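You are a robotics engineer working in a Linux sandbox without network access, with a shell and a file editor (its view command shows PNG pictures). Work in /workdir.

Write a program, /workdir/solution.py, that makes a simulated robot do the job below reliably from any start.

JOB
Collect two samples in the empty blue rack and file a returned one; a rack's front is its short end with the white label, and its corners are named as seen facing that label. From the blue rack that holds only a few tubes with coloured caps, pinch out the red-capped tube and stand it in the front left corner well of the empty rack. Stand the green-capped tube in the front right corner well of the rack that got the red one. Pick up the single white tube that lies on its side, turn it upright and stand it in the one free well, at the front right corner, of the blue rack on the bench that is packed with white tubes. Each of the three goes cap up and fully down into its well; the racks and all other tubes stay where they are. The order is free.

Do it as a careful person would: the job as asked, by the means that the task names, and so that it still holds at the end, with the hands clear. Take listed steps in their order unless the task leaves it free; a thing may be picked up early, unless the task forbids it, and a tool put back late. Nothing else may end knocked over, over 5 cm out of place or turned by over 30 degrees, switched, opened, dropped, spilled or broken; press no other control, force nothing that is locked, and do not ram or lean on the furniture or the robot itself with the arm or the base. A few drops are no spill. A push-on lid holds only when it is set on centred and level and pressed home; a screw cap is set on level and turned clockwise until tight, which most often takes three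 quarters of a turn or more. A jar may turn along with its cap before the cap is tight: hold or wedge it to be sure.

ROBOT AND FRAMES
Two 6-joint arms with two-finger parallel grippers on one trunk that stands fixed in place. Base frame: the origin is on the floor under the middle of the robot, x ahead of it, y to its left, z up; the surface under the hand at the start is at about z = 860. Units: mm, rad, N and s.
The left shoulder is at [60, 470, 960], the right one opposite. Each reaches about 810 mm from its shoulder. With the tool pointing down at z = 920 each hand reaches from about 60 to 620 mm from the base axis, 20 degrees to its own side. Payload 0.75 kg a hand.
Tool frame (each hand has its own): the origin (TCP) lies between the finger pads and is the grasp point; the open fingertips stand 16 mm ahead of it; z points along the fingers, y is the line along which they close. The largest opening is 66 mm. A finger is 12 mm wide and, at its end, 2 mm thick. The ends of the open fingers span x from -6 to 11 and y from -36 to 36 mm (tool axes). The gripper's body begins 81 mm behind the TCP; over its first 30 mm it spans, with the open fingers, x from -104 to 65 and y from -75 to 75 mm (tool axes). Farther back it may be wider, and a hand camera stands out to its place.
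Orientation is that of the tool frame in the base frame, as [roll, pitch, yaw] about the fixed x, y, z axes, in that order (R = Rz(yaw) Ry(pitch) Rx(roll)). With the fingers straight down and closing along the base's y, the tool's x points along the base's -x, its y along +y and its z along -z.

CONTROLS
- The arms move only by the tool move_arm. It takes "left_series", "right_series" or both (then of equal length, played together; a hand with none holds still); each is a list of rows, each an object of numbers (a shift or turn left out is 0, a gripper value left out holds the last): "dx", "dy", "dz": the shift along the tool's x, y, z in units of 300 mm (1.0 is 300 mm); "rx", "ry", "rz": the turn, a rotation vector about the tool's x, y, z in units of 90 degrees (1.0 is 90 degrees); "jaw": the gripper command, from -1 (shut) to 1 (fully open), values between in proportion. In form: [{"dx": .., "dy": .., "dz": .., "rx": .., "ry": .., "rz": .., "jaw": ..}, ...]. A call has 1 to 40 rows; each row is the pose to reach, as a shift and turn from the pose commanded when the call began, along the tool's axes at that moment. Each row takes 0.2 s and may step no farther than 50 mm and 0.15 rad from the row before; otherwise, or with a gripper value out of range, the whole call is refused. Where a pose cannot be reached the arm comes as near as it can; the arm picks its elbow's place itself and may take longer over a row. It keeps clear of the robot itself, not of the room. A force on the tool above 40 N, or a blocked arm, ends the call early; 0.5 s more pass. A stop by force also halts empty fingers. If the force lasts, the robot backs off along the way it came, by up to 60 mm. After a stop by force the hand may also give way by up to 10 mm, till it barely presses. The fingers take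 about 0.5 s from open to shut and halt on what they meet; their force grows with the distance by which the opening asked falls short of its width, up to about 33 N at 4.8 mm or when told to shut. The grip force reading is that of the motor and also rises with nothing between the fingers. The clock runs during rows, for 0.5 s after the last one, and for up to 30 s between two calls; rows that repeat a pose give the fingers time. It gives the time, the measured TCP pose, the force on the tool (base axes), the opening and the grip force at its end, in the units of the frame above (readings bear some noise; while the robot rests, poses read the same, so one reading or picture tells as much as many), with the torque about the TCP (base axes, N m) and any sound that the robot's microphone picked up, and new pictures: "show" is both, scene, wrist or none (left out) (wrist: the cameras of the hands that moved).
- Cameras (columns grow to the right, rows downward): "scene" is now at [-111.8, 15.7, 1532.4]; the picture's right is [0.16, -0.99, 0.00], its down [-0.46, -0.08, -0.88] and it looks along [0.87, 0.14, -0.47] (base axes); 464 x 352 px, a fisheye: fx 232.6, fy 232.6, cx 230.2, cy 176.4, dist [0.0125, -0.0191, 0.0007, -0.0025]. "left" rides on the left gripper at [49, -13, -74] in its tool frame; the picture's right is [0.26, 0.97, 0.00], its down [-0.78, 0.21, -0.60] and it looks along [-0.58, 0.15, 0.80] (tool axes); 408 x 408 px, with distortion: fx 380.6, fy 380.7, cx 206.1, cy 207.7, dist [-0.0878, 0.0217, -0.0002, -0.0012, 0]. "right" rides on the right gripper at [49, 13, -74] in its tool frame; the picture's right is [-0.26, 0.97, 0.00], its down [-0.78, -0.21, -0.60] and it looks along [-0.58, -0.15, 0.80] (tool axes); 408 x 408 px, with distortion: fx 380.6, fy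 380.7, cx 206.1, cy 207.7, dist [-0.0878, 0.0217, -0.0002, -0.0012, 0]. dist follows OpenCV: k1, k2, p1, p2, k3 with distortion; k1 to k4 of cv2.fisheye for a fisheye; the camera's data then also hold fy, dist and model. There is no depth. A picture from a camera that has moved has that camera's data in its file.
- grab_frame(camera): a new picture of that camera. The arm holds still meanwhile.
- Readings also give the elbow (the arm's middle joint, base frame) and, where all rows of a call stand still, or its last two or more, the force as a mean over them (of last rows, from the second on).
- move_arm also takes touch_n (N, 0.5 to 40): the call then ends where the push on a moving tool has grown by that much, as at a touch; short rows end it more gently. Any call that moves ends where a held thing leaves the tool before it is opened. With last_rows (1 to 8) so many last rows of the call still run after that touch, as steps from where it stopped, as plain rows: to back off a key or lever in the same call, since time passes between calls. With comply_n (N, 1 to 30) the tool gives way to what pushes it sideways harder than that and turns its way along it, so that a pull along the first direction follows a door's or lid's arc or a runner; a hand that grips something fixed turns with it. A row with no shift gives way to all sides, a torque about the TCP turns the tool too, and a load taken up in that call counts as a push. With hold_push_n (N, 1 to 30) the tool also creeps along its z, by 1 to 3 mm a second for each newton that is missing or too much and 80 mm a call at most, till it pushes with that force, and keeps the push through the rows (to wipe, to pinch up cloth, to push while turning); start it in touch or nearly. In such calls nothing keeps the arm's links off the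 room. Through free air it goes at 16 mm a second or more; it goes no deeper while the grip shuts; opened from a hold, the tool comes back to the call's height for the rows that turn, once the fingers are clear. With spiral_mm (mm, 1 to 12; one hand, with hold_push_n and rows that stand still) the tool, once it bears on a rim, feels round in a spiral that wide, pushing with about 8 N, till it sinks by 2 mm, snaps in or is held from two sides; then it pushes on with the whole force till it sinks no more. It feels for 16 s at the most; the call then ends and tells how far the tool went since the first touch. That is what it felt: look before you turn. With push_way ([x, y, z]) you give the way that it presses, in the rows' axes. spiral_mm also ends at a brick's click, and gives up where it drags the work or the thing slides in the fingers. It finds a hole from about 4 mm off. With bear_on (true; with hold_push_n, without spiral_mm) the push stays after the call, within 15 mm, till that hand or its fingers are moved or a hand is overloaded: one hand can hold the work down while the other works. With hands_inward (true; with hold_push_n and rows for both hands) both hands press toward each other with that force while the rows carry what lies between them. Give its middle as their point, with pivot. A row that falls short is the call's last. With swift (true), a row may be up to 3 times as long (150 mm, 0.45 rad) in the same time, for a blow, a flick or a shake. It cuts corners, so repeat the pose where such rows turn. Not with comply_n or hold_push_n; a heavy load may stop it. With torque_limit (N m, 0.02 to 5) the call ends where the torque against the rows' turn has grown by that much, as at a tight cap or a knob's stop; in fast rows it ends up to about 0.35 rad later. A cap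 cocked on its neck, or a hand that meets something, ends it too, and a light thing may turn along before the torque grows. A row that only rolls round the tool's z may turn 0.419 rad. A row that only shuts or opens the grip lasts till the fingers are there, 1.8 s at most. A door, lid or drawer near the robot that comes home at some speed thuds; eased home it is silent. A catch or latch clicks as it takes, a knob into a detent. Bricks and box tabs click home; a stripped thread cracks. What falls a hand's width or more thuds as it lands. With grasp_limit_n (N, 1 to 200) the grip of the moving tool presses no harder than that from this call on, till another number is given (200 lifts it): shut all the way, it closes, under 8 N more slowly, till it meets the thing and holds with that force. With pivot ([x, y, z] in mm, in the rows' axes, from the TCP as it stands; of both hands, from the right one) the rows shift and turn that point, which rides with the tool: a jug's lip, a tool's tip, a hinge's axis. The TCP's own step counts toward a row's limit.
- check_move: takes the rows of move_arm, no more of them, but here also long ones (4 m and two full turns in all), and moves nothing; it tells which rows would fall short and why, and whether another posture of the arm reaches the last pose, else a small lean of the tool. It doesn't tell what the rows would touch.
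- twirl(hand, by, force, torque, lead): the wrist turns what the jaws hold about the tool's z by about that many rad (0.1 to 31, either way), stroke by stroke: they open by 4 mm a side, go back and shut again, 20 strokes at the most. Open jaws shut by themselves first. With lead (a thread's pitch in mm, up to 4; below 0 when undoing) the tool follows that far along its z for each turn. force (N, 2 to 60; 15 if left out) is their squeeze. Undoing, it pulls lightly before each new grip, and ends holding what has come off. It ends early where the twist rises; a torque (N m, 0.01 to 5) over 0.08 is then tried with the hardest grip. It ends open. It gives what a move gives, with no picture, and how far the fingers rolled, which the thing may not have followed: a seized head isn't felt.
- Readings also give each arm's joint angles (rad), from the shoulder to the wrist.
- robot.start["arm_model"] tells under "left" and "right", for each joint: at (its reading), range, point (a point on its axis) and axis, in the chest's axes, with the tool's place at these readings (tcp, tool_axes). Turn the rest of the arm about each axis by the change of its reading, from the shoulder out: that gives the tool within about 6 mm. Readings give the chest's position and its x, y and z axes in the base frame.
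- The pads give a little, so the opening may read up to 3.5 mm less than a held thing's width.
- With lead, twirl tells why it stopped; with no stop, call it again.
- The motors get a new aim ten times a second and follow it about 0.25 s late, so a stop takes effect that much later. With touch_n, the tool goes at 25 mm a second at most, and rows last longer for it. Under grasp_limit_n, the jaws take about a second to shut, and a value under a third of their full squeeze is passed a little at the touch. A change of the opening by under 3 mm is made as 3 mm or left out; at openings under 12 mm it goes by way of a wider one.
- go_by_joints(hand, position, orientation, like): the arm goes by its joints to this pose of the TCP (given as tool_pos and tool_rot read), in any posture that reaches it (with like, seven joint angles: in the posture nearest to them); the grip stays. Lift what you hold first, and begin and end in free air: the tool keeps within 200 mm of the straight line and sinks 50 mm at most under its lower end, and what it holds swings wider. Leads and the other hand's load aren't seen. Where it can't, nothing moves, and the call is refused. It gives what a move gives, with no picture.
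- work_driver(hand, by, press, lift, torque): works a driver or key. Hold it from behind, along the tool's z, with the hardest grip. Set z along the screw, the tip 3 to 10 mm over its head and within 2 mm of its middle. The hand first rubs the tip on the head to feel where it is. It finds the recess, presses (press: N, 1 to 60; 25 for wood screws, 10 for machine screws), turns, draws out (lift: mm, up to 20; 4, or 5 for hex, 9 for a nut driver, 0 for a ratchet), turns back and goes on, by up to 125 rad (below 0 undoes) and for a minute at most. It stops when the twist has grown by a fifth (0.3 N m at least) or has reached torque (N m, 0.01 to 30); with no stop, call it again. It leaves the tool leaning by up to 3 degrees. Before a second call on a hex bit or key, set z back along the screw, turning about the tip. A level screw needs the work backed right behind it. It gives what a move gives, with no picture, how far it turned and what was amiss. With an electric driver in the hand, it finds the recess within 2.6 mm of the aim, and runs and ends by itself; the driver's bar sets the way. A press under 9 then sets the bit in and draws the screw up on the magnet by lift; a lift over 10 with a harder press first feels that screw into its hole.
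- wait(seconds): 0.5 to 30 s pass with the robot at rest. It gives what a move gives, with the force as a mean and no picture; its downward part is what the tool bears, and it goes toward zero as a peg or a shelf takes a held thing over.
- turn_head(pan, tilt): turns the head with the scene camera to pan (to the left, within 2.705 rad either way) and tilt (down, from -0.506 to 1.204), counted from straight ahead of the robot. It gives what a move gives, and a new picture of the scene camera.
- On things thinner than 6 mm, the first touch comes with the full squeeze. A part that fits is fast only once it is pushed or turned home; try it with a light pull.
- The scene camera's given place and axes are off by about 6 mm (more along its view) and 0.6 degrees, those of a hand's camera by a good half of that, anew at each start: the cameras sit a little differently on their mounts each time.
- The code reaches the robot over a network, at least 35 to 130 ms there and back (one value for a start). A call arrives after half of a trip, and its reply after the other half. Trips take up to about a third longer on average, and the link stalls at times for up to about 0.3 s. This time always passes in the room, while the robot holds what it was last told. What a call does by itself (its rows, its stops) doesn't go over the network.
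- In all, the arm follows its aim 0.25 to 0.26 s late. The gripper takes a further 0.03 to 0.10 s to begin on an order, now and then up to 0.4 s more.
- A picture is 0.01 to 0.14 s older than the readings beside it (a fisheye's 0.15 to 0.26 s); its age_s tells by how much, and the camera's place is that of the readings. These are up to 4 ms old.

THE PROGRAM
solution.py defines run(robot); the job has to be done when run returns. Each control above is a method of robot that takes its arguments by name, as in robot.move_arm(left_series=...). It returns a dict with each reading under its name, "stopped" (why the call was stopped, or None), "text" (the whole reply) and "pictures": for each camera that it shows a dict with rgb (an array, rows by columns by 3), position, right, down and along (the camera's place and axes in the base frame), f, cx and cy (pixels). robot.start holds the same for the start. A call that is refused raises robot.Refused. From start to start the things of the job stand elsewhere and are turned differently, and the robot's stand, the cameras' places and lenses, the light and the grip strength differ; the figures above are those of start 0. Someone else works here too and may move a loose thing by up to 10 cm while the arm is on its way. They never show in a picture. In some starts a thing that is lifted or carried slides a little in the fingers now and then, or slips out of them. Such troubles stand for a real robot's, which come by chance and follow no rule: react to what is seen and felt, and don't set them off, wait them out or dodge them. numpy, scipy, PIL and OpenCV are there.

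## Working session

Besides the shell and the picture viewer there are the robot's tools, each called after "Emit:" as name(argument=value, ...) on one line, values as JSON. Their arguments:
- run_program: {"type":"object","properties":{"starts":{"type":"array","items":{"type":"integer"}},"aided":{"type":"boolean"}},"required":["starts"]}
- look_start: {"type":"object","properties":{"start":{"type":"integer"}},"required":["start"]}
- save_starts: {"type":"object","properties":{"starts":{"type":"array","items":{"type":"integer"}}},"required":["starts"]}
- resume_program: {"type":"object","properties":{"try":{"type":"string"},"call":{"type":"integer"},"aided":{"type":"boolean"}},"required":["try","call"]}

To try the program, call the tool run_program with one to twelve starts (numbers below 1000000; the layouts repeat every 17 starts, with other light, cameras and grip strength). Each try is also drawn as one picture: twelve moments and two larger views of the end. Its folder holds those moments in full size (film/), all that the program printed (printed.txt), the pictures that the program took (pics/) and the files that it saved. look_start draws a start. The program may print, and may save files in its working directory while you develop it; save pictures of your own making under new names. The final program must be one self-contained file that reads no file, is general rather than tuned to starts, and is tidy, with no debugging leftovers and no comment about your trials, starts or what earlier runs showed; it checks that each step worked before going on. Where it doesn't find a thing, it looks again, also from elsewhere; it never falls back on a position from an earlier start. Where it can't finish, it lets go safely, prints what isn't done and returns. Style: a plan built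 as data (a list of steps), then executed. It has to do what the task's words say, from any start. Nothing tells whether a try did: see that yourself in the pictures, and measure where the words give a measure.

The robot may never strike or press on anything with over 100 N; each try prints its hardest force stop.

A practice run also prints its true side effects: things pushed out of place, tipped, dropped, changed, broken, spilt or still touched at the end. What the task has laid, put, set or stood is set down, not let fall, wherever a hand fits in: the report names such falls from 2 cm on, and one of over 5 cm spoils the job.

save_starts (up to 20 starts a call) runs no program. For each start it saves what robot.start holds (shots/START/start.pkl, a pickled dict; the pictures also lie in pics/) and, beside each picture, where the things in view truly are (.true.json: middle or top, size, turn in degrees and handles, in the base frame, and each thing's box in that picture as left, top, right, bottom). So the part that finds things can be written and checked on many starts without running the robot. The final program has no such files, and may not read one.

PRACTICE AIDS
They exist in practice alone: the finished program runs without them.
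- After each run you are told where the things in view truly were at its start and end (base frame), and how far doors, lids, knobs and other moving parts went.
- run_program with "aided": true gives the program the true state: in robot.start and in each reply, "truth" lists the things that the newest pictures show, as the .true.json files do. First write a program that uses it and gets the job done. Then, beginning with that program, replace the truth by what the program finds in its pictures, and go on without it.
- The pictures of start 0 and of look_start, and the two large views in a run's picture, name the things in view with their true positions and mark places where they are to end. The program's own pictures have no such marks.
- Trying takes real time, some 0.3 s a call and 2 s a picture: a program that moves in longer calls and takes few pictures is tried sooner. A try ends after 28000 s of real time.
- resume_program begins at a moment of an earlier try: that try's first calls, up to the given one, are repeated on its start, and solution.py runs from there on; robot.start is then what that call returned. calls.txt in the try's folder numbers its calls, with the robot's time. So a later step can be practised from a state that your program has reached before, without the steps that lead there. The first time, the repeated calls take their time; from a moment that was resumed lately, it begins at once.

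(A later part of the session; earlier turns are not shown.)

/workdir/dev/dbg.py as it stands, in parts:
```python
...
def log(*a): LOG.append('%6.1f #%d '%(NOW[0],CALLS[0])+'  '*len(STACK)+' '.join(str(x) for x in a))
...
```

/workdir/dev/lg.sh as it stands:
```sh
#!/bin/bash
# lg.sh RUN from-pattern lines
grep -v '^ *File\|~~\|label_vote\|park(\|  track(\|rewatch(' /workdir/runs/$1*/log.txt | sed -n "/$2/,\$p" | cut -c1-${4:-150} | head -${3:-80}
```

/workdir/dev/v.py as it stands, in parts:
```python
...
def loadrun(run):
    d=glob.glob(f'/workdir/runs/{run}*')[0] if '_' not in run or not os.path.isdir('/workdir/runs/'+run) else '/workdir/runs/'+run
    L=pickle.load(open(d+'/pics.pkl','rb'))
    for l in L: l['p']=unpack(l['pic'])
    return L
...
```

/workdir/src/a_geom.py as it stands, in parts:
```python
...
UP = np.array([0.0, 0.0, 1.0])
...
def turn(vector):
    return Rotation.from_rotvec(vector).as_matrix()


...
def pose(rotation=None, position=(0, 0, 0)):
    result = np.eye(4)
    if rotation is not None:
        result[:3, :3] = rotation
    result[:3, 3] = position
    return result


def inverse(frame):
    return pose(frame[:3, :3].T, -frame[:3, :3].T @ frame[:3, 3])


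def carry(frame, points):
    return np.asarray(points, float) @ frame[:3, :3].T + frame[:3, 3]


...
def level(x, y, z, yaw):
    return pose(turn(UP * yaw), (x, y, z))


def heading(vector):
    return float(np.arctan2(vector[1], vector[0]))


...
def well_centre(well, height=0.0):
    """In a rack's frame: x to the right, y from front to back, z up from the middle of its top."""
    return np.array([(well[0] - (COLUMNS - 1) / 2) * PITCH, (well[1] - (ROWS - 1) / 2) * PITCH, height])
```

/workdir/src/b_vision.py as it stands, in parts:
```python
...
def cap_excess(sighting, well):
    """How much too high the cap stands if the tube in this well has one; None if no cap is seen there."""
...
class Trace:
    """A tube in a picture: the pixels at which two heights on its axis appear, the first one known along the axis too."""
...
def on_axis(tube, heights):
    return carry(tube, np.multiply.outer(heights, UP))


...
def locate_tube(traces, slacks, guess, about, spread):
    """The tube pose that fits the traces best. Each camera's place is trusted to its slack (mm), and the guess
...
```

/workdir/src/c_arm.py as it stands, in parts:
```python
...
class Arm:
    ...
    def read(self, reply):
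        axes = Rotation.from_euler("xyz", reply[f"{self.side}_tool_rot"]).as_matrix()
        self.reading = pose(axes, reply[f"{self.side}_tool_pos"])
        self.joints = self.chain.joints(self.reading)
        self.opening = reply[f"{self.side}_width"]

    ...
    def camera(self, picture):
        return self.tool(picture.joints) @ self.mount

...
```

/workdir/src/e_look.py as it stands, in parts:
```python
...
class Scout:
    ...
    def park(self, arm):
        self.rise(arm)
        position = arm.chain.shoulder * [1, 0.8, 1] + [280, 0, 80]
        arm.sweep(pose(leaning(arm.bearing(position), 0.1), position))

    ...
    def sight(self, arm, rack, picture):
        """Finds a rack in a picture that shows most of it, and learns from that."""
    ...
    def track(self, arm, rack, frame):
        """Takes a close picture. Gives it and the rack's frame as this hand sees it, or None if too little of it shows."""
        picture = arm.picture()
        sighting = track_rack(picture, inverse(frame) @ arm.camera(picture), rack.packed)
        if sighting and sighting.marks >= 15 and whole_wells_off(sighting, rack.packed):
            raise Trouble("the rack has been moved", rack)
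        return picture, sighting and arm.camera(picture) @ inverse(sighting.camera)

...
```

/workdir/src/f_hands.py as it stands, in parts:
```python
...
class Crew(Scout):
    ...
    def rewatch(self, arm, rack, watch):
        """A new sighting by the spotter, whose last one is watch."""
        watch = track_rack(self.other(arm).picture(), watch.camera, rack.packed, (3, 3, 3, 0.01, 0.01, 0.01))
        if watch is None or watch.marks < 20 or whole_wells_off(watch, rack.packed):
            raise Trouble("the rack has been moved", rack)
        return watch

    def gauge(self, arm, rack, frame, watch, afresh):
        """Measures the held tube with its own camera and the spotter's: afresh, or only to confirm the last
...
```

```bash
cd /workdir; dev/lg.sh 022_start2 'pick_standing(' 110 190 | grep -v 'spotter\|gauge(\|sight('
```

```text
  69.1 #44   pick_standing(,red,rack1,(0,0),(rack0,(0,0)))
  72.3 #46     track_rack S(pic19 n55 m0.0) [ 0.3 -0.4  0.8 -1.7 -0.9  0. ]
  76.7 #50     descend 19:-0.3,1.9,-0.4 13:-0.2,1.1,1.0 Fz7 
  76.7 #51     track_rack S(pic20 n49 m0.0) [-0.1  0.4 -0.2 -0.1 -2.   1. ]
  80.6 #55     descend 7:0.2,-0.2,-0.3 2:0.6,-0.4,0.4 -4:0.1,-0.2,0.3 -9:0.7,-0.6,-0.4 Fz6 
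  82.0 #56     grip 7.0 21.8 P([20.6  0.  43.5] z[-0.5  -0.   -0.87]) joints [-0.84  0.78  1.1   0.1   0.77 -0.25]
  82.0 #57     TRUTH red capped tube [470.  32. 881.] -> [470.  32. 888.]
  83.5 #57     creep z869.4 [-0.7  1.  -0.9] F [-12.  14.  -3.]
  84.9 #58     creep z877.4 [-0.1 -0.4  0.4] F [-11.  12.  -5.]
  86.2 #59     creep z885.4 [ 0.8 -0.8  1.5] F [-9.  9. -7.]
  87.8 #60 insert(,left,rack0,(0,0),0)
  93.9 #64   track_rack S(pic22 n77 m0.0) [ 0.6 -0.1  0.4 -0.3 -0.8  0.7]
  93.9 #65     track_rack S(pic23 n62 m0.0) [-0.1  1.6  0.4  3.1 -2.1  0.9]
  93.9 #65     trace T(pic23 q0.71) shift px [-0.6  2.9]
  93.9 #65     trace T(pic22 q1.00) shift px [-0.6  1.2]
  93.9 #65     locate misfit 0.7 foot moved [-0.5  0.1  0.7] axis [ 1.9 -0.7 -0. ]
  93.9 #65   gauge -> P([343.3  12.4 884.6] z[-0.  0.  1.])
 102.9 #72   descend 34:0.1,-2.6,-0.5 28:-0.7,-2.4,-0.7 23:0.3,-0.1,0.5 17:0.1,0.3,-0.7 12:0.4,0.5,-0.2 Fz6 
 102.9 #73   track_rack S(pic24 n77 m0.0) [ 2.7 -0.4  1.1 -2.5 -2.5  2.7]
 102.9 #74     track_rack S(pic25 n8 m0.0) [-0.7  0.1  0.2 -0.3 -0.   0.2]
 102.9 #74     trace T(pic25 q0.74) shift px [ 1.  -0.4]
 102.9 #74     trace T(pic24 q1.00) shift px [0.2 0.3]
 102.9 #74     locate misfit 1.7 foot moved [ 0.2 -0.3  0. ] axis [-1.1  0.6 -0. ]
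 102.9 #74   gauge -> P([343.1  13.2 884.4] z[-0.  0.  1.])
 107.3 #79   descend 8:0.8,0.2,1.4 5:-0.1,0.2,-0.9 2:0.1,0.1,0.4 -2:1.2,-0.6,3.2 -2:2.9,-1.8,2.9 Fz13 BLOCKED
 107.3 #79 insert RAISED Trouble("the tube landed on the well's rim")
 110.2 #81 insert(,left,rack0,(0,0),0.40)
 112.9 #85   track_rack S(pic27 n77 m0.0) [ 0.1 -0.   0.4  0.8 -0.1 -0.1]
 112.9 #86     track_rack S(pic28 n63 m0.0) [-0.9  1.7  0.6  2.5 -2.2  2.3]
 112.9 #86     trace T(pic28 q0.77) shift px [ 1.4 -2.8]
 112.9 #86     trace T(pic27 q0.97) shift px [1.  0.5]
 112.9 #86     locate misfit 0.4 foot moved [ 1.  -0.5 -0. ] axis [-2.9  2.1 -0.1]
 112.9 #86   gauge -> P([342.5  13.7 884.4] z[-0.  0.  1.])
 121.5 #93   descend 34:0.7,0.7,-0.2 28:-0.2,-0.2,-0.7 23:-0.3,-0.6,0.6 17:-0.5,-0.7,-0.4 12:-0.1,0.1,-0.1 Fz7 
 121.5 #94   track_rack S(pic29 n77 m0.0) [ 0.5 -1.5  1.1 -1.9  0.4 -2.3]
 121.5 #95     track_rack S(pic30 n8 m0.0) [-0.2  0.1  0.1  0.2 -0.   0.1]
 121.5 #95     trace T(pic30 q0.63) shift px [-16.2  12.8]
 121.5 #95     trace T(pic29 q1.00) shift px [0.1 0.8]
 121.5 #95     locate misfit 14.1 foot moved [-1.2  3.5  3.3] axis [ 0.9  1.  -0. ]
 121.5 #95   gauge RAISED Trouble('the tube has slid in the fingers')
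 121.5 #95 insert RAISED Trouble('the tube has slid in the fingers')
 124.5 #97 insert(,left,rack0,(0,0),-0.40)
 127.2 #101   track_rack S(pic32 n77 m0.0) [-0.1  0.  -0.  -0.7  0.3  0.4]
 127.2 #102     track_rack S(pic33 n55 m0.0) [-0.4  1.7  0.5  1.8 -1.4  1.9]
 127.2 #102     trace T(pic33 q0.71) shift px [-0.4 -1. ]
 127.2 #102     trace T(pic32 q1.00) shift px [-0.2 -0.1]
 127.2 #102     locate misfit 1.0 foot moved [ 0.1  0.1 -0.2] axis [-0. -1. -0.]
 127.2 #102   gauge -> P([342.5  13.4 884.5] z[-0.  0.  1.])
 136.2 #109   descend 34:0.6,-0.5,-0.1 28:0.4,-1.0,-0.4 23:0.2,-0.5,-0.2 17:-0.3,0.0,-0.1 12:0.9,0.4,0.4 Fz7 
 136.2 #110   track_rack S(pic34 n77 m0.0) [ 0.3  0.8  0.6 -1.9 -1.6  0.7]
 136.2 #111     track_rack S(pic35 n8 m0.0) [-0.6  0.2  0.1  3.  -0.   4. ]
 136.2 #111     trace T(pic35 q0.74) shift px [-1.  -0.7]
 136.2 #111     trace T(pic34 q1.00) shift px [-0.4  1. ]
 136.2 #111     locate misfit 3.1 foot moved [0.1 0.1 0.2] axis [ 0.3 -0.7 -0. ]
 136.2 #111   gauge -> P([342.4  14.1 884.4] z[-0. -0.  1.])
 140.6 #116   descend 8:0.7,-0.7,1.1 5:0.1,-1.2,-0.6 2:-0.2,-0.9,-0.2 -2:1.2,-0.9,2.7 -2:2.4,-1.9,2.7 Fz12 BLOCKED
 140.6 #116 insert RAISED Trouble("the tube landed on the well's rim")
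 143.5 #118 insert(,left,rack0,(0,0),0)
 145.9 #122   track_rack S(pic37 n77 m0.0) [ 0.1 -0.3  0.2 -0.1 -0.7 -0.1]
 145.9 #123     track_rack S(pic38 n61 m0.0) [-0.7  1.6  0.5  2.6 -0.5  1.4]
 145.9 #123     trace T(pic38 q0.69) shift px [ 2.4 -5.9]
 145.9 #123     trace T(pic37 q1.00) shift px [0.5 0.8]
 145.9 #123     locate misfit 3.0 foot moved [ 1.4 -1.  -0.5] axis [-3.4  2.5 -0.1]
 145.9 #123   gauge -> P([342.6  13.3 884.5] z[-0. -0.  1.])
 154.3 #130   descend 34:-1.0,1.7,-0.2 28:0.4,1.8,0.5 23:0.9,0.2,0.2 17:-0.1,-0.4,0.5 12:0.0,0.4,-0.9 Fz7 
 154.3 #131   track_rack S(pic39 n77 m0.0) [ 0.5 -1.3  1.3 -1.5 -1.4 -1.6]
 154.3 #132     track_rack S(pic40 n7 m0.0) [-0.5  0.3 -0.1  2.9  0.   3.9]
 154.3 #132     trace T(pic40 q0.74) shift px [-0.4 -3.7]
 154.3 #132     trace T(pic39 q1.00) shift px [-0.9  1.4]
 154.3 #132     locate misfit 6.3 foot moved [ 0.3 -0.2 -0.2] axis [ 0.3  0.4 -0. ]
 154.3 #132   gauge RAISED Trouble('the tube has slid in the fingers')
 154.3 #132 insert RAISED Trouble('the tube has slid in the fingers')
 157.1 #134 insert(,left,rack0,(0,0),0.40)
 159.6 #138   track_rack S(pic42 n77 m0.0) [ 0.3 -0.1  0.3  0.5 -0.7 -0.8]
 159.6 #139     track_rack S(pic43 n54 m0.0) [-0.4  1.7  0.6  2.3 -1.1  2.4]
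 159.6 #139     trace T(pic43 q0.86) shift px [-0.9 -2. ]
 159.6 #139     trace T(pic42 q1.00) shift px [-0.4  0.5]
 159.6 #139     locate misfit 2.8 foot moved [ 0.3 -0.  -0.2] axis [ 0.9 -0.4 -0. ]
 159.6 #139   gauge -> P([342.9  13.4 884.4] z[-0.  0.  1.])
 168.0 #146   descend 34:0.5,0.4,-0.1 28:0.4,0.3,-1.0 23:-0.1,0.1,0.9 17:0.5,-0.0,-0.3 12:0.6,-0.1,0.6 Fz7 
 168.0 #147   track_rack S(pic44 n77 m0.0) [ 0.5 -1.4  1.1 -2.1 -4.1 -1.3]
 168.0 #148     track_rack S(pic45 n13 m0.0) [-0.4 -0.1  0.1 -0.6  0.6 -0.3]
 168.0 #148     trace T(pic45 q0.91) shift px [-1.6  3.9]
 168.0 #148     trace T(pic44 q0.94) shift px [-1.3  0.5]
 168.0 #148     locate misfit 3.6 foot moved [-0.7  0.4  0.6] axis [-0.5  0.4 -0. ]
```

```bash
cd /workdir && python3 dev/v.py 022_start2 6 1 23,25,28,30,35,40,22,24,27,29,34,39 t && cp dev/m.png dev/m2.png && python3 dev/v.py 022_start2 3 1 23,25,24
```

```text
(no output)
```

View /workdir/dev/m2.png

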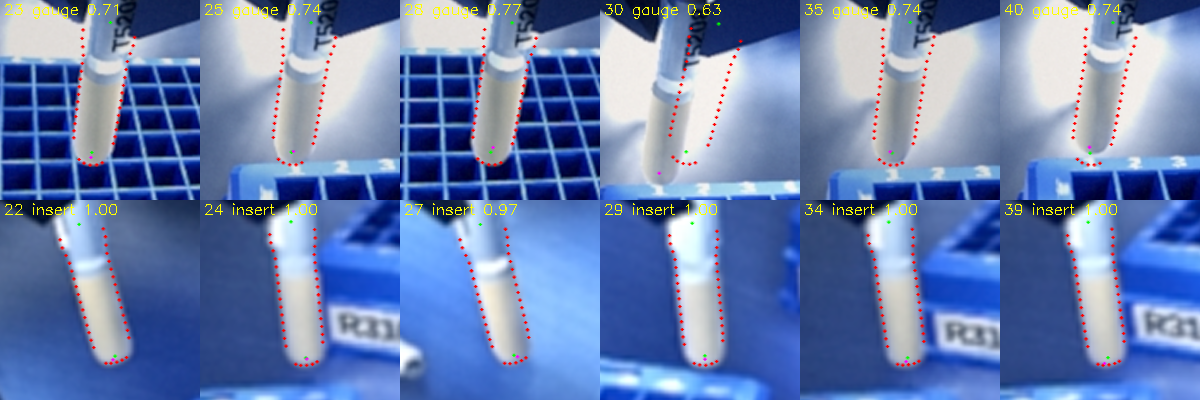

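View /workdir/dev/m.png

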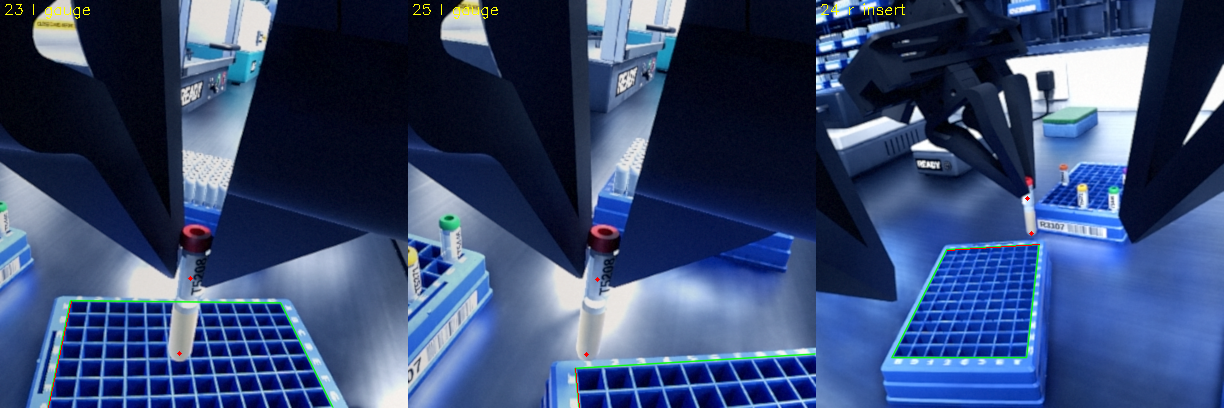

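```bash
cd /workdir && dev/lg.sh 022_start2 'lay_down(' 34 170 | grep -v 'spotter\|gauge(\|sight('; echo ....; dev/lg.sh 022_start2 'file_tube(,green' 200 170 | grep -v 'spotter\|gauge(\|sight(\|track_rack\|creep' | sed -n '1,/file_tube(,red/p' | head -120
```

```text
 189.4 #171 lay_down(,left)
 200.2 #178   TRUTH red capped tube [282.  93. 888.] -> [282.  94. 884.]
 200.9 #179   TRUTH red capped tube [282.  94. 884.] -> [282.  94. 880.]
 202.4 #180   descend 23:-0.0,-0.3,1.0 17:1.2,-0.7,-0.1 12:0.2,-0.4,-0.5 8:-0.3,-0.0,-0.2 4:-0.6,-0.2,-0.3 1:0.0,-0.3,-0.0 Fz7 
 202.4 #181   TRUTH red capped tube [282.  94. 880.] -> [282.  94. 864.]
 207.3 #183 lay_down -> [280. 100. 860.]
 207.3 #183 seating(,red,rack0,(0,0))
 208.7 #185   cap_excess(S(pic51 n71 m12.2),(0,0)) -> None
 211.2 #187   cap_excess(S(pic52 n74 m10.5),(0,0)) -> None
 214.6 #189   cap_excess(S(pic53 n70 m8.3),(0,0)) -> None
 214.6 #189 fetch(,red,rack0,(0,0))
 214.6 #189   find_lying(,red,[280. 100. 860.],0)
 214.6 #189   find_lying(,red,[280. 100. 860.],6)
 217.9 #191     inspect(,left,P([297.7  69.1 863.8] z[-0.5   0.87  0.  ]))
 225.3 #195       locate misfit 1.5 foot moved [-2.5  3.1 -2.7] axis [0.6 0.4 2.7]
 225.3 #195       locate misfit 2.1 foot moved [-0.9  0.9 -0. ] axis [0. 0. 0.]
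 225.3 #195     inspect -> (P([276.1 107.5 863.8] z[ 0.51 -0.86  0.03]),red)
 225.3 #195   find_lying -> P([276.1 107.5 863.8] z[ 0.51 -0.86  0.03])
 225.3 #195   pick_lying(,left,P([276.1 107.5 863.8] z[ 0.51 -0.86  0.03]))
 229.1 #198     trace T(pic57 q0.98) shift px [ 1.1 -2.4]
 229.1 #198     locate misfit 0.3 foot moved [-0.4  0.9 -0. ] axis [0.1 0.  0. ]
 232.3 #201     descend 37:1.3,-0.6,-0.4 29:0.2,-0.1,0.1 22:0.8,0.5,0.9 Fz6 
 232.3 #202     trace T(pic58 q0.96) shift px [-0.9  0.6]
 232.3 #202     locate misfit 0.1 foot moved [-0.1 -0.4  0. ] axis [0.2 0.1 0. ]
 235.3 #205     descend 16:0.2,0.0,-0.5 11:-0.8,-0.3,0.3 6:-0.3,-0.3,0.0 Fz7 
 236.8 #207     descend 2:0.4,-0.3,-0.1 0:1.1,-0.3,0.0 Fz6 
 238.2 #208     grip 5.8 22.1 P([17.5  0.  11.7] z[-0.99  0.    0.1 ]) joints [-1.03  0.51  1.59 -0.02  0.94 -0.01]
 241.5 #210   lay_down(,left)
 244.8 #214     TRUTH red capped tube [282.  98. 884.] -> [280.  96. 878.]
 245.8 #215     TRUTH red capped tube [280.  96. 878.] -> [281.  97. 874.]
 246.7 #216     TRUTH red capped tube [281.  97. 874.] -> [281.  97. 869.]
....
```

```bash
cd /workdir && cat > dev/lg.sh <<'EOF'
#!/bin/bash
# lg.sh RUN from-pattern lines width [extra exclude]
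grep -v '^ *File\|~~\|label_vote\|park(\|  track(\|rewatch(' /workdir/runs/$1*/log.txt | sed -n "/$2/,\$p" | grep -v "spotter\|gauge(\|sight(\|cap_excess.*None\|${5:-zzzz}" | sed 's/  */ /g' | cut -c1-${4:-150} | head -${3:-80}
EOF
grep -n "file_tube" runs/022_start2/log.txt | cut -c1-100; dev/lg.sh 022_start2 'file_tube.,green' 28 170 'track_rack\|creep\|trace'; echo ...;  dev/lg.sh 022_start2 'file_tube.,white' 110 170 'track_rack'
```

```text
...
```

```bash
cd /workdir && grep -n "fetch(,[gw]" runs/022_start2/log.txt | cut -c1-100; dev/lg.sh 022_start2 'fetch(,green' 20 170 'track_rack\|creep\|trace'; echo ...;  dev/lg.sh 022_start2 'fetch(,white' 105 170 'track_rack'
```

```text
525: 677.0 #565 fetch(,green,rack0,(7,0))
575: 728.5 #610 fetch(,white,rack2P,(7,0))
602: 772.0 #643 fetch(,white,rack2P,(7,0))
644: 837.8 #691 fetch(,white,rack2P,(7,0))
 677.0 #565 fetch(,green,rack0,(7,0))
 677.0 #565 find_lying(,green,[400. 0. 860.],0)
 677.0 #565 pick_standing(,green,rack1,(7,0),(rack0,(7,0)))
 684.9 #571 descend 19:-0.1,0.5,-0.1 13:-0.5,-1.5,-0.3 Fz6 
 688.6 #576 descend 7:-0.5,-0.9,0.3 2:0.5,-0.5,1.3 -4:0.3,-0.3,-3.0 -9:-0.1,-0.3,1.2 Fz5 
 690.0 #577 grip 7.0 22.0 P([20.7 0. 45.5] z[-0.49 -0. -0.87]) joints [ 0.81 0.76 1.13 -0.04 0.75 0.16]
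 690.0 #578 TRUTH green capped tube [470. -31. 881.] -> [470. -35. 887.]
 690.0 #578 TRUTH yellow capped tube [470. -4. 881.] -> [470. -8. 881.]
 690.0 #578 TRUTH spent tube [515. -31. 883.] -> [515. -35. 883.]
 690.0 #578 TRUTH order rack [520. 0. 872.] -> [519. -3. 872.]
 690.0 #578 TRUTH orange capped tube [515. 32. 881.] -> [514. 29. 881.]
 696.0 #581 insert(,right,rack0,(7,0),0)
 701.1 #584 surprise 4.4 left rack0 [ 0.1 -0.7 4.3 -7.4 2.1 -5.1]
 701.1 #584 surprise 4.4 left rack0 [ 0.1 -0.7 4.3 -7.4 2.1 -5.1]
 701.1 #586 locate misfit 1.2 foot moved [ 0.7 -0.4 0.5] axis [-0.3 -1.3 -0. ]
 701.1 #586 gauge -> P([340.3 14.5 884.5] z[-0. -0. 1.])
 710.1 #593 descend 34:-0.1,0.4,-0.3 28:0.9,-0.9,1.0 23:0.3,-0.3,-0.0 17:0.1,-0.2,0.4 12:-0.5,-0.2,-0.3 Fz7 
 710.1 #595 locate misfit 3.0 foot moved [-0.2 -0. -0.9] axis [-0.1 0.8 -0. ]
 710.1 #595 gauge -> P([340.2 14.3 884.4] z[-0. -0. 1.])
 714.4 #600 descend 8:-0.4,-0.2,-2.0 5:-0.2,-0.3,0.0 2:0.6,-0.2,1.3 -2:0.7,-0.2,0.5 -6:1.0,-0.1,0.6 Fz7 
...
 728.5 #610 fetch(,white,rack2P,(7,0))
 728.5 #610 find_lying(,white,[400. 0. 860.],0)
 728.5 #610 find_lying(,white,[400. 0. 860.],6)
 733.2 #614 inspect(,left,P([299.5 71.9 863.8] z[-0.5 0.87 0. ]))
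 739.7 #618 locate misfit 1.0 foot moved [-1.8 3.7 -2.4] axis [-0.9 -0.5 2.7]
 739.7 #618 locate misfit 1.6 foot moved [-0.8 0.8 -0. ] axis [0. 0. 0.]
 739.7 #618 inspect -> (P([276.2 110.1 863.8] z[ 0.49 -0.87 0.03]),red)
 749.5 #624 inspect(,left,P([361.4 160.1 863.8] z[0. 1. 0.]))
 755.4 #628 locate misfit 0.3 foot moved [ 1.5 -3.2 -3.3] axis [-0.5 0. 1.3]
 755.4 #628 locate misfit 1.8 foot moved [-1.3 0.9 -0. ] axis [-0. 0. 0.]
 755.4 #628 inspect -> (P([362.5 198.7 863.8] z[-0. -1. 0.01]),white)
 755.4 #628 find_lying -> P([362.5 198.7 863.8] z[-0. -1. 0.01])
 755.4 #628 pick_lying(,left,P([362.5 198.7 863.8] z[-0. -1. 0.01]))
 758.7 #631 trace T(pic149 q0.98) shift px [ 3.7 -0.7]
 758.7 #631 locate misfit 0.5 foot moved [ 1.3 0.6 -0. ] axis [-0.4 0. -0. ]
 758.7 #632 TRUTH stray tube [360. 179. 864.] -> [438. 118. 864.]
 762.0 #634 descend 37:-0.1,-1.7,-0.2 29:0.7,-0.8,-0.1 22:-0.2,0.0,0.5 Fz7 
 762.0 #635 trace T(pic150 q0.22) shift px [-13.2 -3.1]
 762.0 #635 pick_lying RAISED Trouble('the lying tube is not where it was')
 762.0 #635 fetch RAISED Trouble('the lying tube is not where it was')
 764.7 #637 seating(,white,rack2P,(7,0))
 772.0 #643 fetch(,white,rack2P,(7,0))
 772.0 #643 find_lying(,white,[362.4 177.7 864.1],0)
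 772.0 #643 find_lying(,white,[362.4 177.7 864.1],6)
 775.1 #645 inspect(,left,P([444.7 96.7 863.8] z[-0.34 0.94 0. ]))
 782.0 #649 locate misfit 0.5 foot moved [-1.5 -3.1 -2.3] axis [13.4 3.4 1.8]
 782.0 #649 locate misfit 1.3 foot moved [-0.9 0.5 -0. ] axis [ 0. 0. -0.]
 782.0 #649 inspect -> (P([434.1 136. 863.8] z[ 0.31 -0.95 0.02]),white)
 782.0 #649 find_lying -> P([434.1 136. 863.8] z[ 0.31 -0.95 0.02])
 782.0 #649 pick_lying(,left,P([434.1 136. 863.8] z[ 0.31 -0.95 0.02]))
 785.7 #653 trace T(pic157 q0.98) shift px [ 1.8 -0.3]
 785.7 #653 locate misfit 0.2 foot moved [ 0.5 0.5 -0. ] axis [-0.2 -0.1 -0. ]
 789.1 #656 descend 37:0.5,-1.5,1.0 29:0.2,-0.6,-0.1 22:-0.2,0.3,0.1 Fz7 
 789.1 #657 trace T(pic158 q0.96) shift px [0.6 1.2]
 789.1 #657 locate misfit 0.2 foot moved [ 0.4 -0.3 0. ] axis [0. 0. 0.]
 792.0 #660 descend 16:-0.2,0.2,0.3 11:-0.3,0.3,-0.4 6:0.1,0.1,0.3 Fz6 
 793.5 #662 descend 2:0.5,0.3,0.2 0:0.0,0.0,0.3 Fz6 
 794.9 #663 grip 5.8 22.1 P([16.7 0. 11.9] z[-0.99 0. 0.11]) joints [-0.71 0.76 1.17 -0.09 1.12 0.55]
 798.2 #665 hand_over(,left,right)
 798.2 #665 meeting(,left,right) -> (P([418.3 105.1 964.1] z[-0.54 -0.69 -0.48]),P([402.9 78.3 986.4] z[ 0.35 0.6 -0.72]))
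 810.0 #670 trace T(pic159 q0.96) shift px [ -2. -12.6]
 811.3 #672 trace T(pic160 q0.76) shift px [1.2 0.1]
 812.5 #674 trace T(pic161 q0.60) shift px [-5.8 1.8]
 813.4 #675 locate misfit 8.1 foot moved [-0.8 0.8 0.2] axis [-2.4 -4.2 -3.7]
 814.3 #676 creep z985.6 [-0.2 -2.1 -0.5] F [ -9. -16. -1.]
 815.3 #677 creep z981.7 [-0.3 0.2 -0.5] F [-12. -19. -4.]
 816.1 #678 creep z978.6 [-0.1 0.5 0.8] F [-12. -20. -4.]
 816.8 #679 creep z976.2 [-0.5 -0.2 -0.4] F [-11. -18. -2.]
 817.6 #680 creep z973.9 [ 0.4 1.1 -0.3] F [-13. -19. -2.]
 818.9 #681 grip 6.7 21.6 P([ 8.5 0. 49.7] z[-0.09 -0. -1. ]) joints [0.99 0.76 0.98 0.09 0.66 0.2 ]
 820.6 #682 STOPPED stopped in row 1 (right hand): the held thing left the tool; the commanded pose is now the measured one | time_s: 820.6 left_tool_pos: [417.2, 110.7, 
 820.6 #682 TEXT heard: thud
 827.1 #684 insert(,right,rack2P,(7,0),0)
 830.3 #685 insert RAISED Trouble('the tube slipped out of the fingers')
 830.3 #685 seating(,white,rack2P,(7,0))
 837.8 #691 fetch(,white,rack2P,(7,0))
 837.8 #691 find_lying(,white,[ 305.1 -215. 962.2],0)
 837.8 #691 find_lying(,white,[ 305.1 -215. 962.2],6)
 840.5 #693 inspect(,left,P([452.1 10.2 863.8] z[-0.77 0.64 0. ]))
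 848.7 #698 locate misfit 0.5 foot moved [-0.8 -1.3 -1.6] axis [5.3 8.1 2.8]
 848.7 #698 locate misfit 0.7 foot moved [-0.8 0.7 -0. ] axis [0. 0. 0.]
 848.7 #698 inspect -> (P([451.2 10.7 863.8] z[-0.81 0.58 0.03]),white)
 848.7 #698 find_lying -> P([451.2 10.7 863.8] z[-0.81 0.58 0.03])
 848.7 #698 pick_lying(,left,P([451.2 10.7 863.8] z[-0.81 0.58 0.03]))
 853.2 #702 trace T(pic168 q0.86) shift px [0.5 0. ]
 853.2 #702 locate misfit 0.1 foot moved [0.1 0.2 0. ] axis [-0.2 -0.3 -0. ]
 857.4 #706 descend 37:-0.3,-0.7,1.4 29:0.0,-0.5,1.6 22:0.4,-0.5,2.8 22:0.0,-0.4,-0.6 Fz3 
 857.4 #707 trace T(pic169 q0.96) shift px [-0. -0.3]
 857.4 #707 locate misfit 0.0 foot moved [-0.1 0. -0. ] axis [-0. -0. -0.]
 862.4 #713 descend 16:0.3,-0.4,2.1 16:0.0,-0.7,1.2 11:0.9,-0.5,2.3 11:-0.8,0.1,-2.3 6:0.1,0.1,2.7 6:0.9,0.1,1.7 Fz3 
 864.1 #716 TRUTH orange capped tube [514. 29. 881.] -> [517. 30. 881.]
 864.9 #716 descend 2:0.2,-0.2,0.0 0:0.6,-0.1,2.0 0:-0.1,-0.0,-0.5 Fz5 
 864.9 #717 TRUTH stray tube [431. 25. 864.] -> [436. 24. 865.]
 866.2 #717 grip 6.7 21.3 P([-9. 0. 16.6] z[ 0.98 -0. -0.19]) joints [-0.87 1.02 0.69 0.03 1.29 -0.3 ]
 868.4 #718 hand_over(,left,right)
 868.4 #718 meeting(,left,right) -> (P([430. 71.3 951.7] z[-0.33 -0.66 -0.67]),P([411.3 45.7 978.4] z[ 0.4 0.51 -0.76]))
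 881.0 #723 trace T(pic170 q1.00) shift px [ 4.3 -3.3]
 882.2 #725 trace T(pic171 q0.92) shift px [-3. 0.]
 883.5 #727 trace T(pic172 q1.00) shift px [ 1.2 -1.9]
 884.3 #728 locate misfit 3.5 foot moved [ 1. 3.1 -3.5] axis [3.3 0.6 1.5]
 885.5 #729 creep z971.5 [-1.2 -1.6 5.8] F [-11. -18. -2.]
 886.7 #730 creep z967.1 [ 1.3 -0.7 0.8] F [-11. -14. -1.]
 887.6 #731 creep z963.7 [ 0.7 -0.9 0.3] F [ -9. -15. -1.]
 888.4 #732 creep z961.1 [-0.5 -0.3 0.2] F [-10. -17. -2.]
 889.3 #733 creep z958.5 [-0.1 0. -1. ] F [-12. -17. -1.]
 890.7 #734 grip 6.7 21.5 P([12.4 0. 48.6] z[-0.19 -0. -0.98]) joints [ 0.97 0.72 1.06 -0.04 0.65 -0.04]
 898.4 #737 insert(,right,rack2P,(7,0),0)
 905.8 #742 trace T(pic175 q0.71) shift px [ 5.7 12.9]
 905.8 #742 trace T(pic174 q0.77) shift px [ 9.6 -1.8]
 905.8 #742 locate misfit 2.4 foot moved [-4.7 5.3 -2.5] axis [ 14.9 -12.9 -2.3]
 905.8 #742 gauge -> P([ 371.2 -171.8 884.4] z[0. 0. 1.])
 914.6 #749 descend 34:-0.7,-0.2,0.1 28:0.3,-0.1,-0.4 23:0.5,-1.0,0.2 17:-0.1,-0.8,0.1 12:1.2,-0.8,-0.1 Fz8 
 914.6 #751 trace T(pic177 q0.63) shift px [ 0.5 -0.1]
 914.6 #751 locate misfit 2.7 foot moved [-0.1 -0. -0. ] axis [-1.6 -0.7 0. ]
 914.6 #751 gauge -> P([ 371.2 -171.8 885.1] z[-0. 0. 1.])
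 919.0 #756 descend 8:1.3,-0.2,0.4 5:-0.0,-0.7,0.0 2:0.2,-0.7,-0.1 -2:0.4,-0.6,1.0 -6:0.8,-0.8,0.3 Fz12 
 922.6 #760 descend -11:3.4,-1.2,3.9 -11:3.9,-1.3,1.3 -15:5.1,-1.5,4.0 -15:5.2,-1.1,1.3 Fz25 
 924.1 #763 TRUTH stray tube [ 320. -202. 883.] -> [ 317. -206. 883.]
 924.1 #763 TRUTH full rack well h1 [ 320. -201. 862.] -> [ 317. -206. 862.]
 926.6 #764 seating(,white,rack2P,(7,0))
 927.9 #766 surprise 4.7 right rack2P [ 4.6 3.5 -0.5 -11.8 -2.1 -21.9]
 927.9 #766 surprise 4.7 right rack2P [ 4.6 3.5 -0.5 -11.8 -2.1 -21.9]
 927.9 #766 cap_excess(S(pic179 n96 m15.3),(7,0)) -> 0.43
 927.9 #766 seating -> 0.43
 927.9 #766 seating(,red,rack0,(0,0))
```

```bash
cd /workdir && python3 dev/v.py 022_start2 5 1 159,160,161,170,171,172,174,175,177 t && cp dev/m.png dev/m2.png && python3 dev/v.py 022_start2 4 0.8 159,161,170,172,175,174,177,178
```

```text
(no output)
```

View /workdir/dev/m2.png

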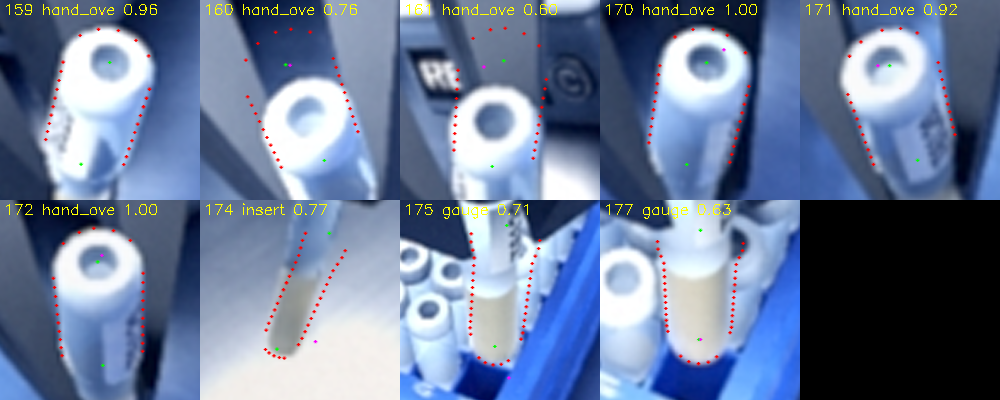

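View /workdir/dev/m.png

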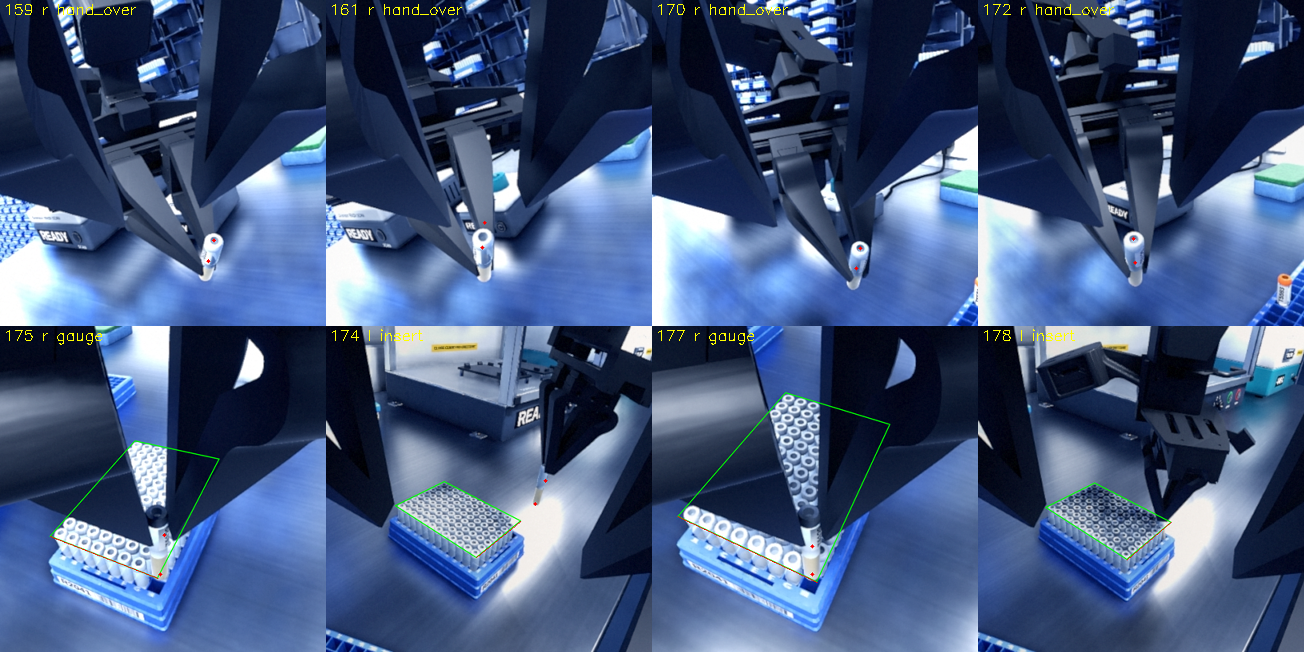

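```bash
cd /workdir && cat > dev/t29.py <<'EOF'
import sys; R=sys.argv[1:]; sys.argv=sys.argv[:1]
exec(open('/workdir/dev/v.py').read())
np.set_printoptions(suppress=True,precision=2,linewidth=200)
for run in R:
    L=loadrun(run); known={}
    for i,l in enumerate(L):
        for t in l['truth']: known[t['name']]=t
        if l['tag']=='gauge' and l['traces'] and L[i-1]['traces']:
            packed=l['racks'][-1]['packed']
            held=[t for n,t in known.items() if n in('red capped tube','green capped tube','stray tube') and t['centre'][2]>890 and any(u['name']==n for u in l['truth'])]
            if not held: continue
            if packed: t=known['full rack well h1']; fr=level(*t['top'][:2],885,np.radians(t['yaw']))@pose(None,-well_centre((7,0)))
            else:
                a,h=known['empty rack well a1'],known['empty rack well h1']; m=(np.array(a['top'])+h['top'])/2
                fr=level(*m[:2],885,np.radians(a['yaw']))@pose(None,[0,49.5,0])
            c=carry(inverse(fr),held[0]['centre']); hh=21 if held[0]['name'][0]=='s' else 19
            T=[Trace(k['p'],k['traces'][-1]['camera'],k['traces'][-1]['heights'],k['traces'][-1]['pixels'],k['traces'][-1]['quality']) for k in (l,L[i-1])]
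            g=l['traces'][-1]['tube']; tube,mis=locate_tube(T,[0.2,0.3],g,on_axis(g,20),np.array([4,4,5,.15,.15,.15]))
            eye=T[0].camera[:3,3]; ax=turn(UP*heading(tube[:3,3]-eye))
            print(run,i,held[0]['name'][:5],'foot z %.0f'%tube[2,3],'q %.2f %.2f'%(T[0].quality,T[1].quality),'mis %.1f'%mis,'est-true (ahead,left,up)',(on_axis(tube,hh)-c)@ax,'tilt est %.1f true %d'%(np.degrees(np.arccos(tube[2,2])),held[0]['tilt']))
EOF
python3 dev/t29.py 017 022_start2 022_start3
```

```text
017 23 red c foot z 39 q 0.77 0.94 mis 0.4 est-true (ahead,left,up) [-0.2   0.23 -0.35] tilt est 0.4 true 1
017 24 red c foot z 13 q 1.00 0.77 mis 127.6 est-true (ahead,left,up) [-28.45  12.52   6.38] tilt est 0.3 true 0
017 25 red c foot z 6 q 0.69 1.00 mis 2.7 est-true (ahead,left,up) [-0.41  0.47 -0.54] tilt est 0.5 true 0
017 28 red c foot z 36 q 0.83 0.89 mis 3.9 est-true (ahead,left,up) [ 0.67 -0.45 -0.51] tilt est 0.8 true 1
017 29 red c foot z 11 q 1.00 0.83 mis 141.6 est-true (ahead,left,up) [-18.61  13.94   3.17] tilt est 1.9 true 1
017 30 red c foot z 10 q 0.54 1.00 mis 3.5 est-true (ahead,left,up) [ 5.09 -5.65  1.86] tilt est 18.3 true 1
017 33 red c foot z 37 q 0.91 0.97 mis 2.7 est-true (ahead,left,up) [-0.66  0.33 -0.72] tilt est 2.8 true 2
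017 34 red c foot z 14 q 1.00 0.91 mis 125.0 est-true (ahead,left,up) [-30.33  12.56   8.09] tilt est 0.6 true 1
017 35 red c foot z 7 q 0.69 1.00 mis 2.3 est-true (ahead,left,up) [-0.21 -0.21  0.5 ] tilt est 1.4 true 1
017 38 red c foot z 37 q 0.94 1.00 mis 0.6 est-true (ahead,left,up) [0.15 0.28 0.89] tilt est 2.7 true 3
017 39 red c foot z 13 q 0.97 0.94 mis 119.6 est-true (ahead,left,up) [-39.85  11.49   7.47] tilt est 2.4 true 0
017 40 red c foot z 6 q 0.91 0.97 mis 0.5 est-true (ahead,left,up) [ 0.73  0.31 -0.07] tilt est 1.3 true 0
017 46 green foot z 37 q 0.97 0.86 mis 0.6 est-true (ahead,left,up) [ 0.25 -0.27 -0.22] tilt est 1.7 true 1
017 47 green foot z -13 q 0.97 0.97 mis 114.8 est-true (ahead,left,up) [ 14.87  -7.46 -20.45] tilt est 2.2 true 2
017 48 green foot z 7 q 0.97 0.97 mis 1.0 est-true (ahead,left,up) [-0.03 -0.04 -0.24] tilt est 2.3 true 2
017 51 green foot z 35 q 0.91 1.00 mis 1.3 est-true (ahead,left,up) [ 0.02 -0.2   0.44] tilt est 0.8 true 0
017 52 green foot z -13 q 1.00 0.91 mis 123.9 est-true (ahead,left,up) [ 10.64  -7.33 -19.24] tilt est 1.4 true 1
017 53 green foot z 6 q 0.94 1.00 mis 2.6 est-true (ahead,left,up) [0.07 0.13 0.68] tilt est 1.6 true 1
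022_start2 23 red c foot z 38 q 0.71 1.00 mis 0.7 est-true (ahead,left,up) [-0.13 -0.17  0.46] tilt est 1.0 true 0
022_start2 25 red c foot z 11 q 0.74 1.00 mis 0.1 est-true (ahead,left,up) [0.34 0.08 0.17] tilt est 1.5 true 1
022_start2 28 red c foot z 38 q 0.77 0.97 mis 0.4 est-true (ahead,left,up) [-1.   -0.   -0.21] tilt est 2.3 true 3
022_start2 30 red c foot z 15 q 0.63 1.00 mis 2.3 est-true (ahead,left,up) [ 2.61 -5.24  3.56] tilt est 3.7 true 0
022_start2 33 red c foot z 38 q 0.71 1.00 mis 1.0 est-true (ahead,left,up) [-0.51 -0.18 -0.24] tilt est 0.8 true 1
022_start2 35 red c foot z 12 q 0.74 1.00 mis 2.9 est-true (ahead,left,up) [-0.63 -0.58 -0.37] tilt est 0.8 true 1
022_start2 38 red c foot z 36 q 0.69 1.00 mis 3.0 est-true (ahead,left,up) [-1.04  0.26 -0.57] tilt est 2.5 true 2
022_start2 40 red c foot z 10 q 0.74 1.00 mis 6.1 est-true (ahead,left,up) [-1.73 -0.01 -1.33] tilt est 0.6 true 0
022_start2 43 red c foot z 36 q 0.86 1.00 mis 2.8 est-true (ahead,left,up) [-1.52  0.44 -0.52] tilt est 0.7 true 0
022_start2 45 red c foot z 12 q 0.91 0.94 mis 1.0 est-true (ahead,left,up) [-0.06 -0.43  0.34] tilt est 1.5 true 1
022_start2 48 red c foot z 36 q 0.91 1.00 mis 0.6 est-true (ahead,left,up) [ 0.52  0.34 -0.46] tilt est 1.1 true 1
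022_start2 50 red c foot z 8 q 0.83 0.94 mis 6.3 est-true (ahead,left,up) [-0.65 -0.35 -0.93] tilt est 3.0 true 1
022_start2 135 green foot z 36 q 0.97 0.89 mis 1.2 est-true (ahead,left,up) [-0.14 -0.21 -0.11] tilt est 1.1 true 1
022_start2 137 green foot z 10 q 0.97 0.97 mis 1.8 est-true (ahead,left,up) [-0.03  0.2  -0.01] tilt est 1.0 true 1
022_start2 175 stray foot z 40 q 0.71 0.77 mis 2.4 est-true (ahead,left,up) [-2.87 -1.04 -1.1 ] tilt est 12.3 true 3
022_start3 26 red c foot z 35 q 0.97 1.00 mis 2.5 est-true (ahead,left,up) [-0.38  1.27 -0.33] tilt est 0.5 true 0
022_start3 28 red c foot z 11 q 0.97 1.00 mis 0.5 est-true (ahead,left,up) [ 0.55  0.99 -0.85] tilt est 0.7 true 0
022_start3 31 red c foot z 37 q 0.94 0.77 mis 5.0 est-true (ahead,left,up) [-3.94 -0.32 -0.76] tilt est 14.5 true 0
022_start3 34 red c foot z 38 q 0.97 0.94 mis 0.6 est-true (ahead,left,up) [ 0.33 -0.66 -0.31] tilt est 0.8 true 0
022_start3 36 red c foot z 10 q 0.97 1.00 mis 1.5 est-true (ahead,left,up) [ 0.46 -0.08 -0.57] tilt est 2.1 true 1
022_start3 39 red c foot z 37 q 0.97 0.94 mis 0.4 est-true (ahead,left,up) [ 0.26  0.6  -0.37] tilt est 0.4 true 0
022_start3 41 red c foot z 11 q 1.00 1.00 mis 0.4 est-true (ahead,left,up) [-0.01  1.27  0.09] tilt est 0.5 true 0
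022_start3 44 red c foot z 35 q 0.89 0.89 mis 2.0 est-true (ahead,left,up) [-0.88  0.03  0.33] tilt est 2.9 true 1
022_start3 46 red c foot z 10 q 1.00 1.00 mis 2.5 est-true (ahead,left,up) [ 0.66  0.4  -0.28] tilt est 3.3 true 4
022_start3 49 red c foot z 35 q 0.97 1.00 mis 0.5 est-true (ahead,left,up) [-0.43  0.19 -0.14] tilt est 4.4 true 4
022_start3 51 red c foot z 11 q 1.00 1.00 mis 0.4 est-true (ahead,left,up) [ 0.48  0.76 -0.99] tilt est 3.3 true 0
022_start3 206 stray foot z 40 q 0.89 0.89 mis 2.5 est-true (ahead,left,up) [-1.07  0.6   0.17] tilt est 1.5 true 1
022_start3 218 stray foot z 41 q 0.86 1.00 mis 1.9 est-true (ahead,left,up) [-0.07  0.29  0.54] tilt est 3.6 true 2
022_start3 226 stray foot z 39 q 0.89 0.91 mis 3.1 est-true (ahead,left,up) [-1.61  0.39 -0.58] tilt est 5.1 true 2
022_start3 234 stray foot z 41 q 0.89 0.97 mis 1.5 est-true (ahead,left,up) [-0.85  0.73  0.29] tilt est 3.4 true 4
```

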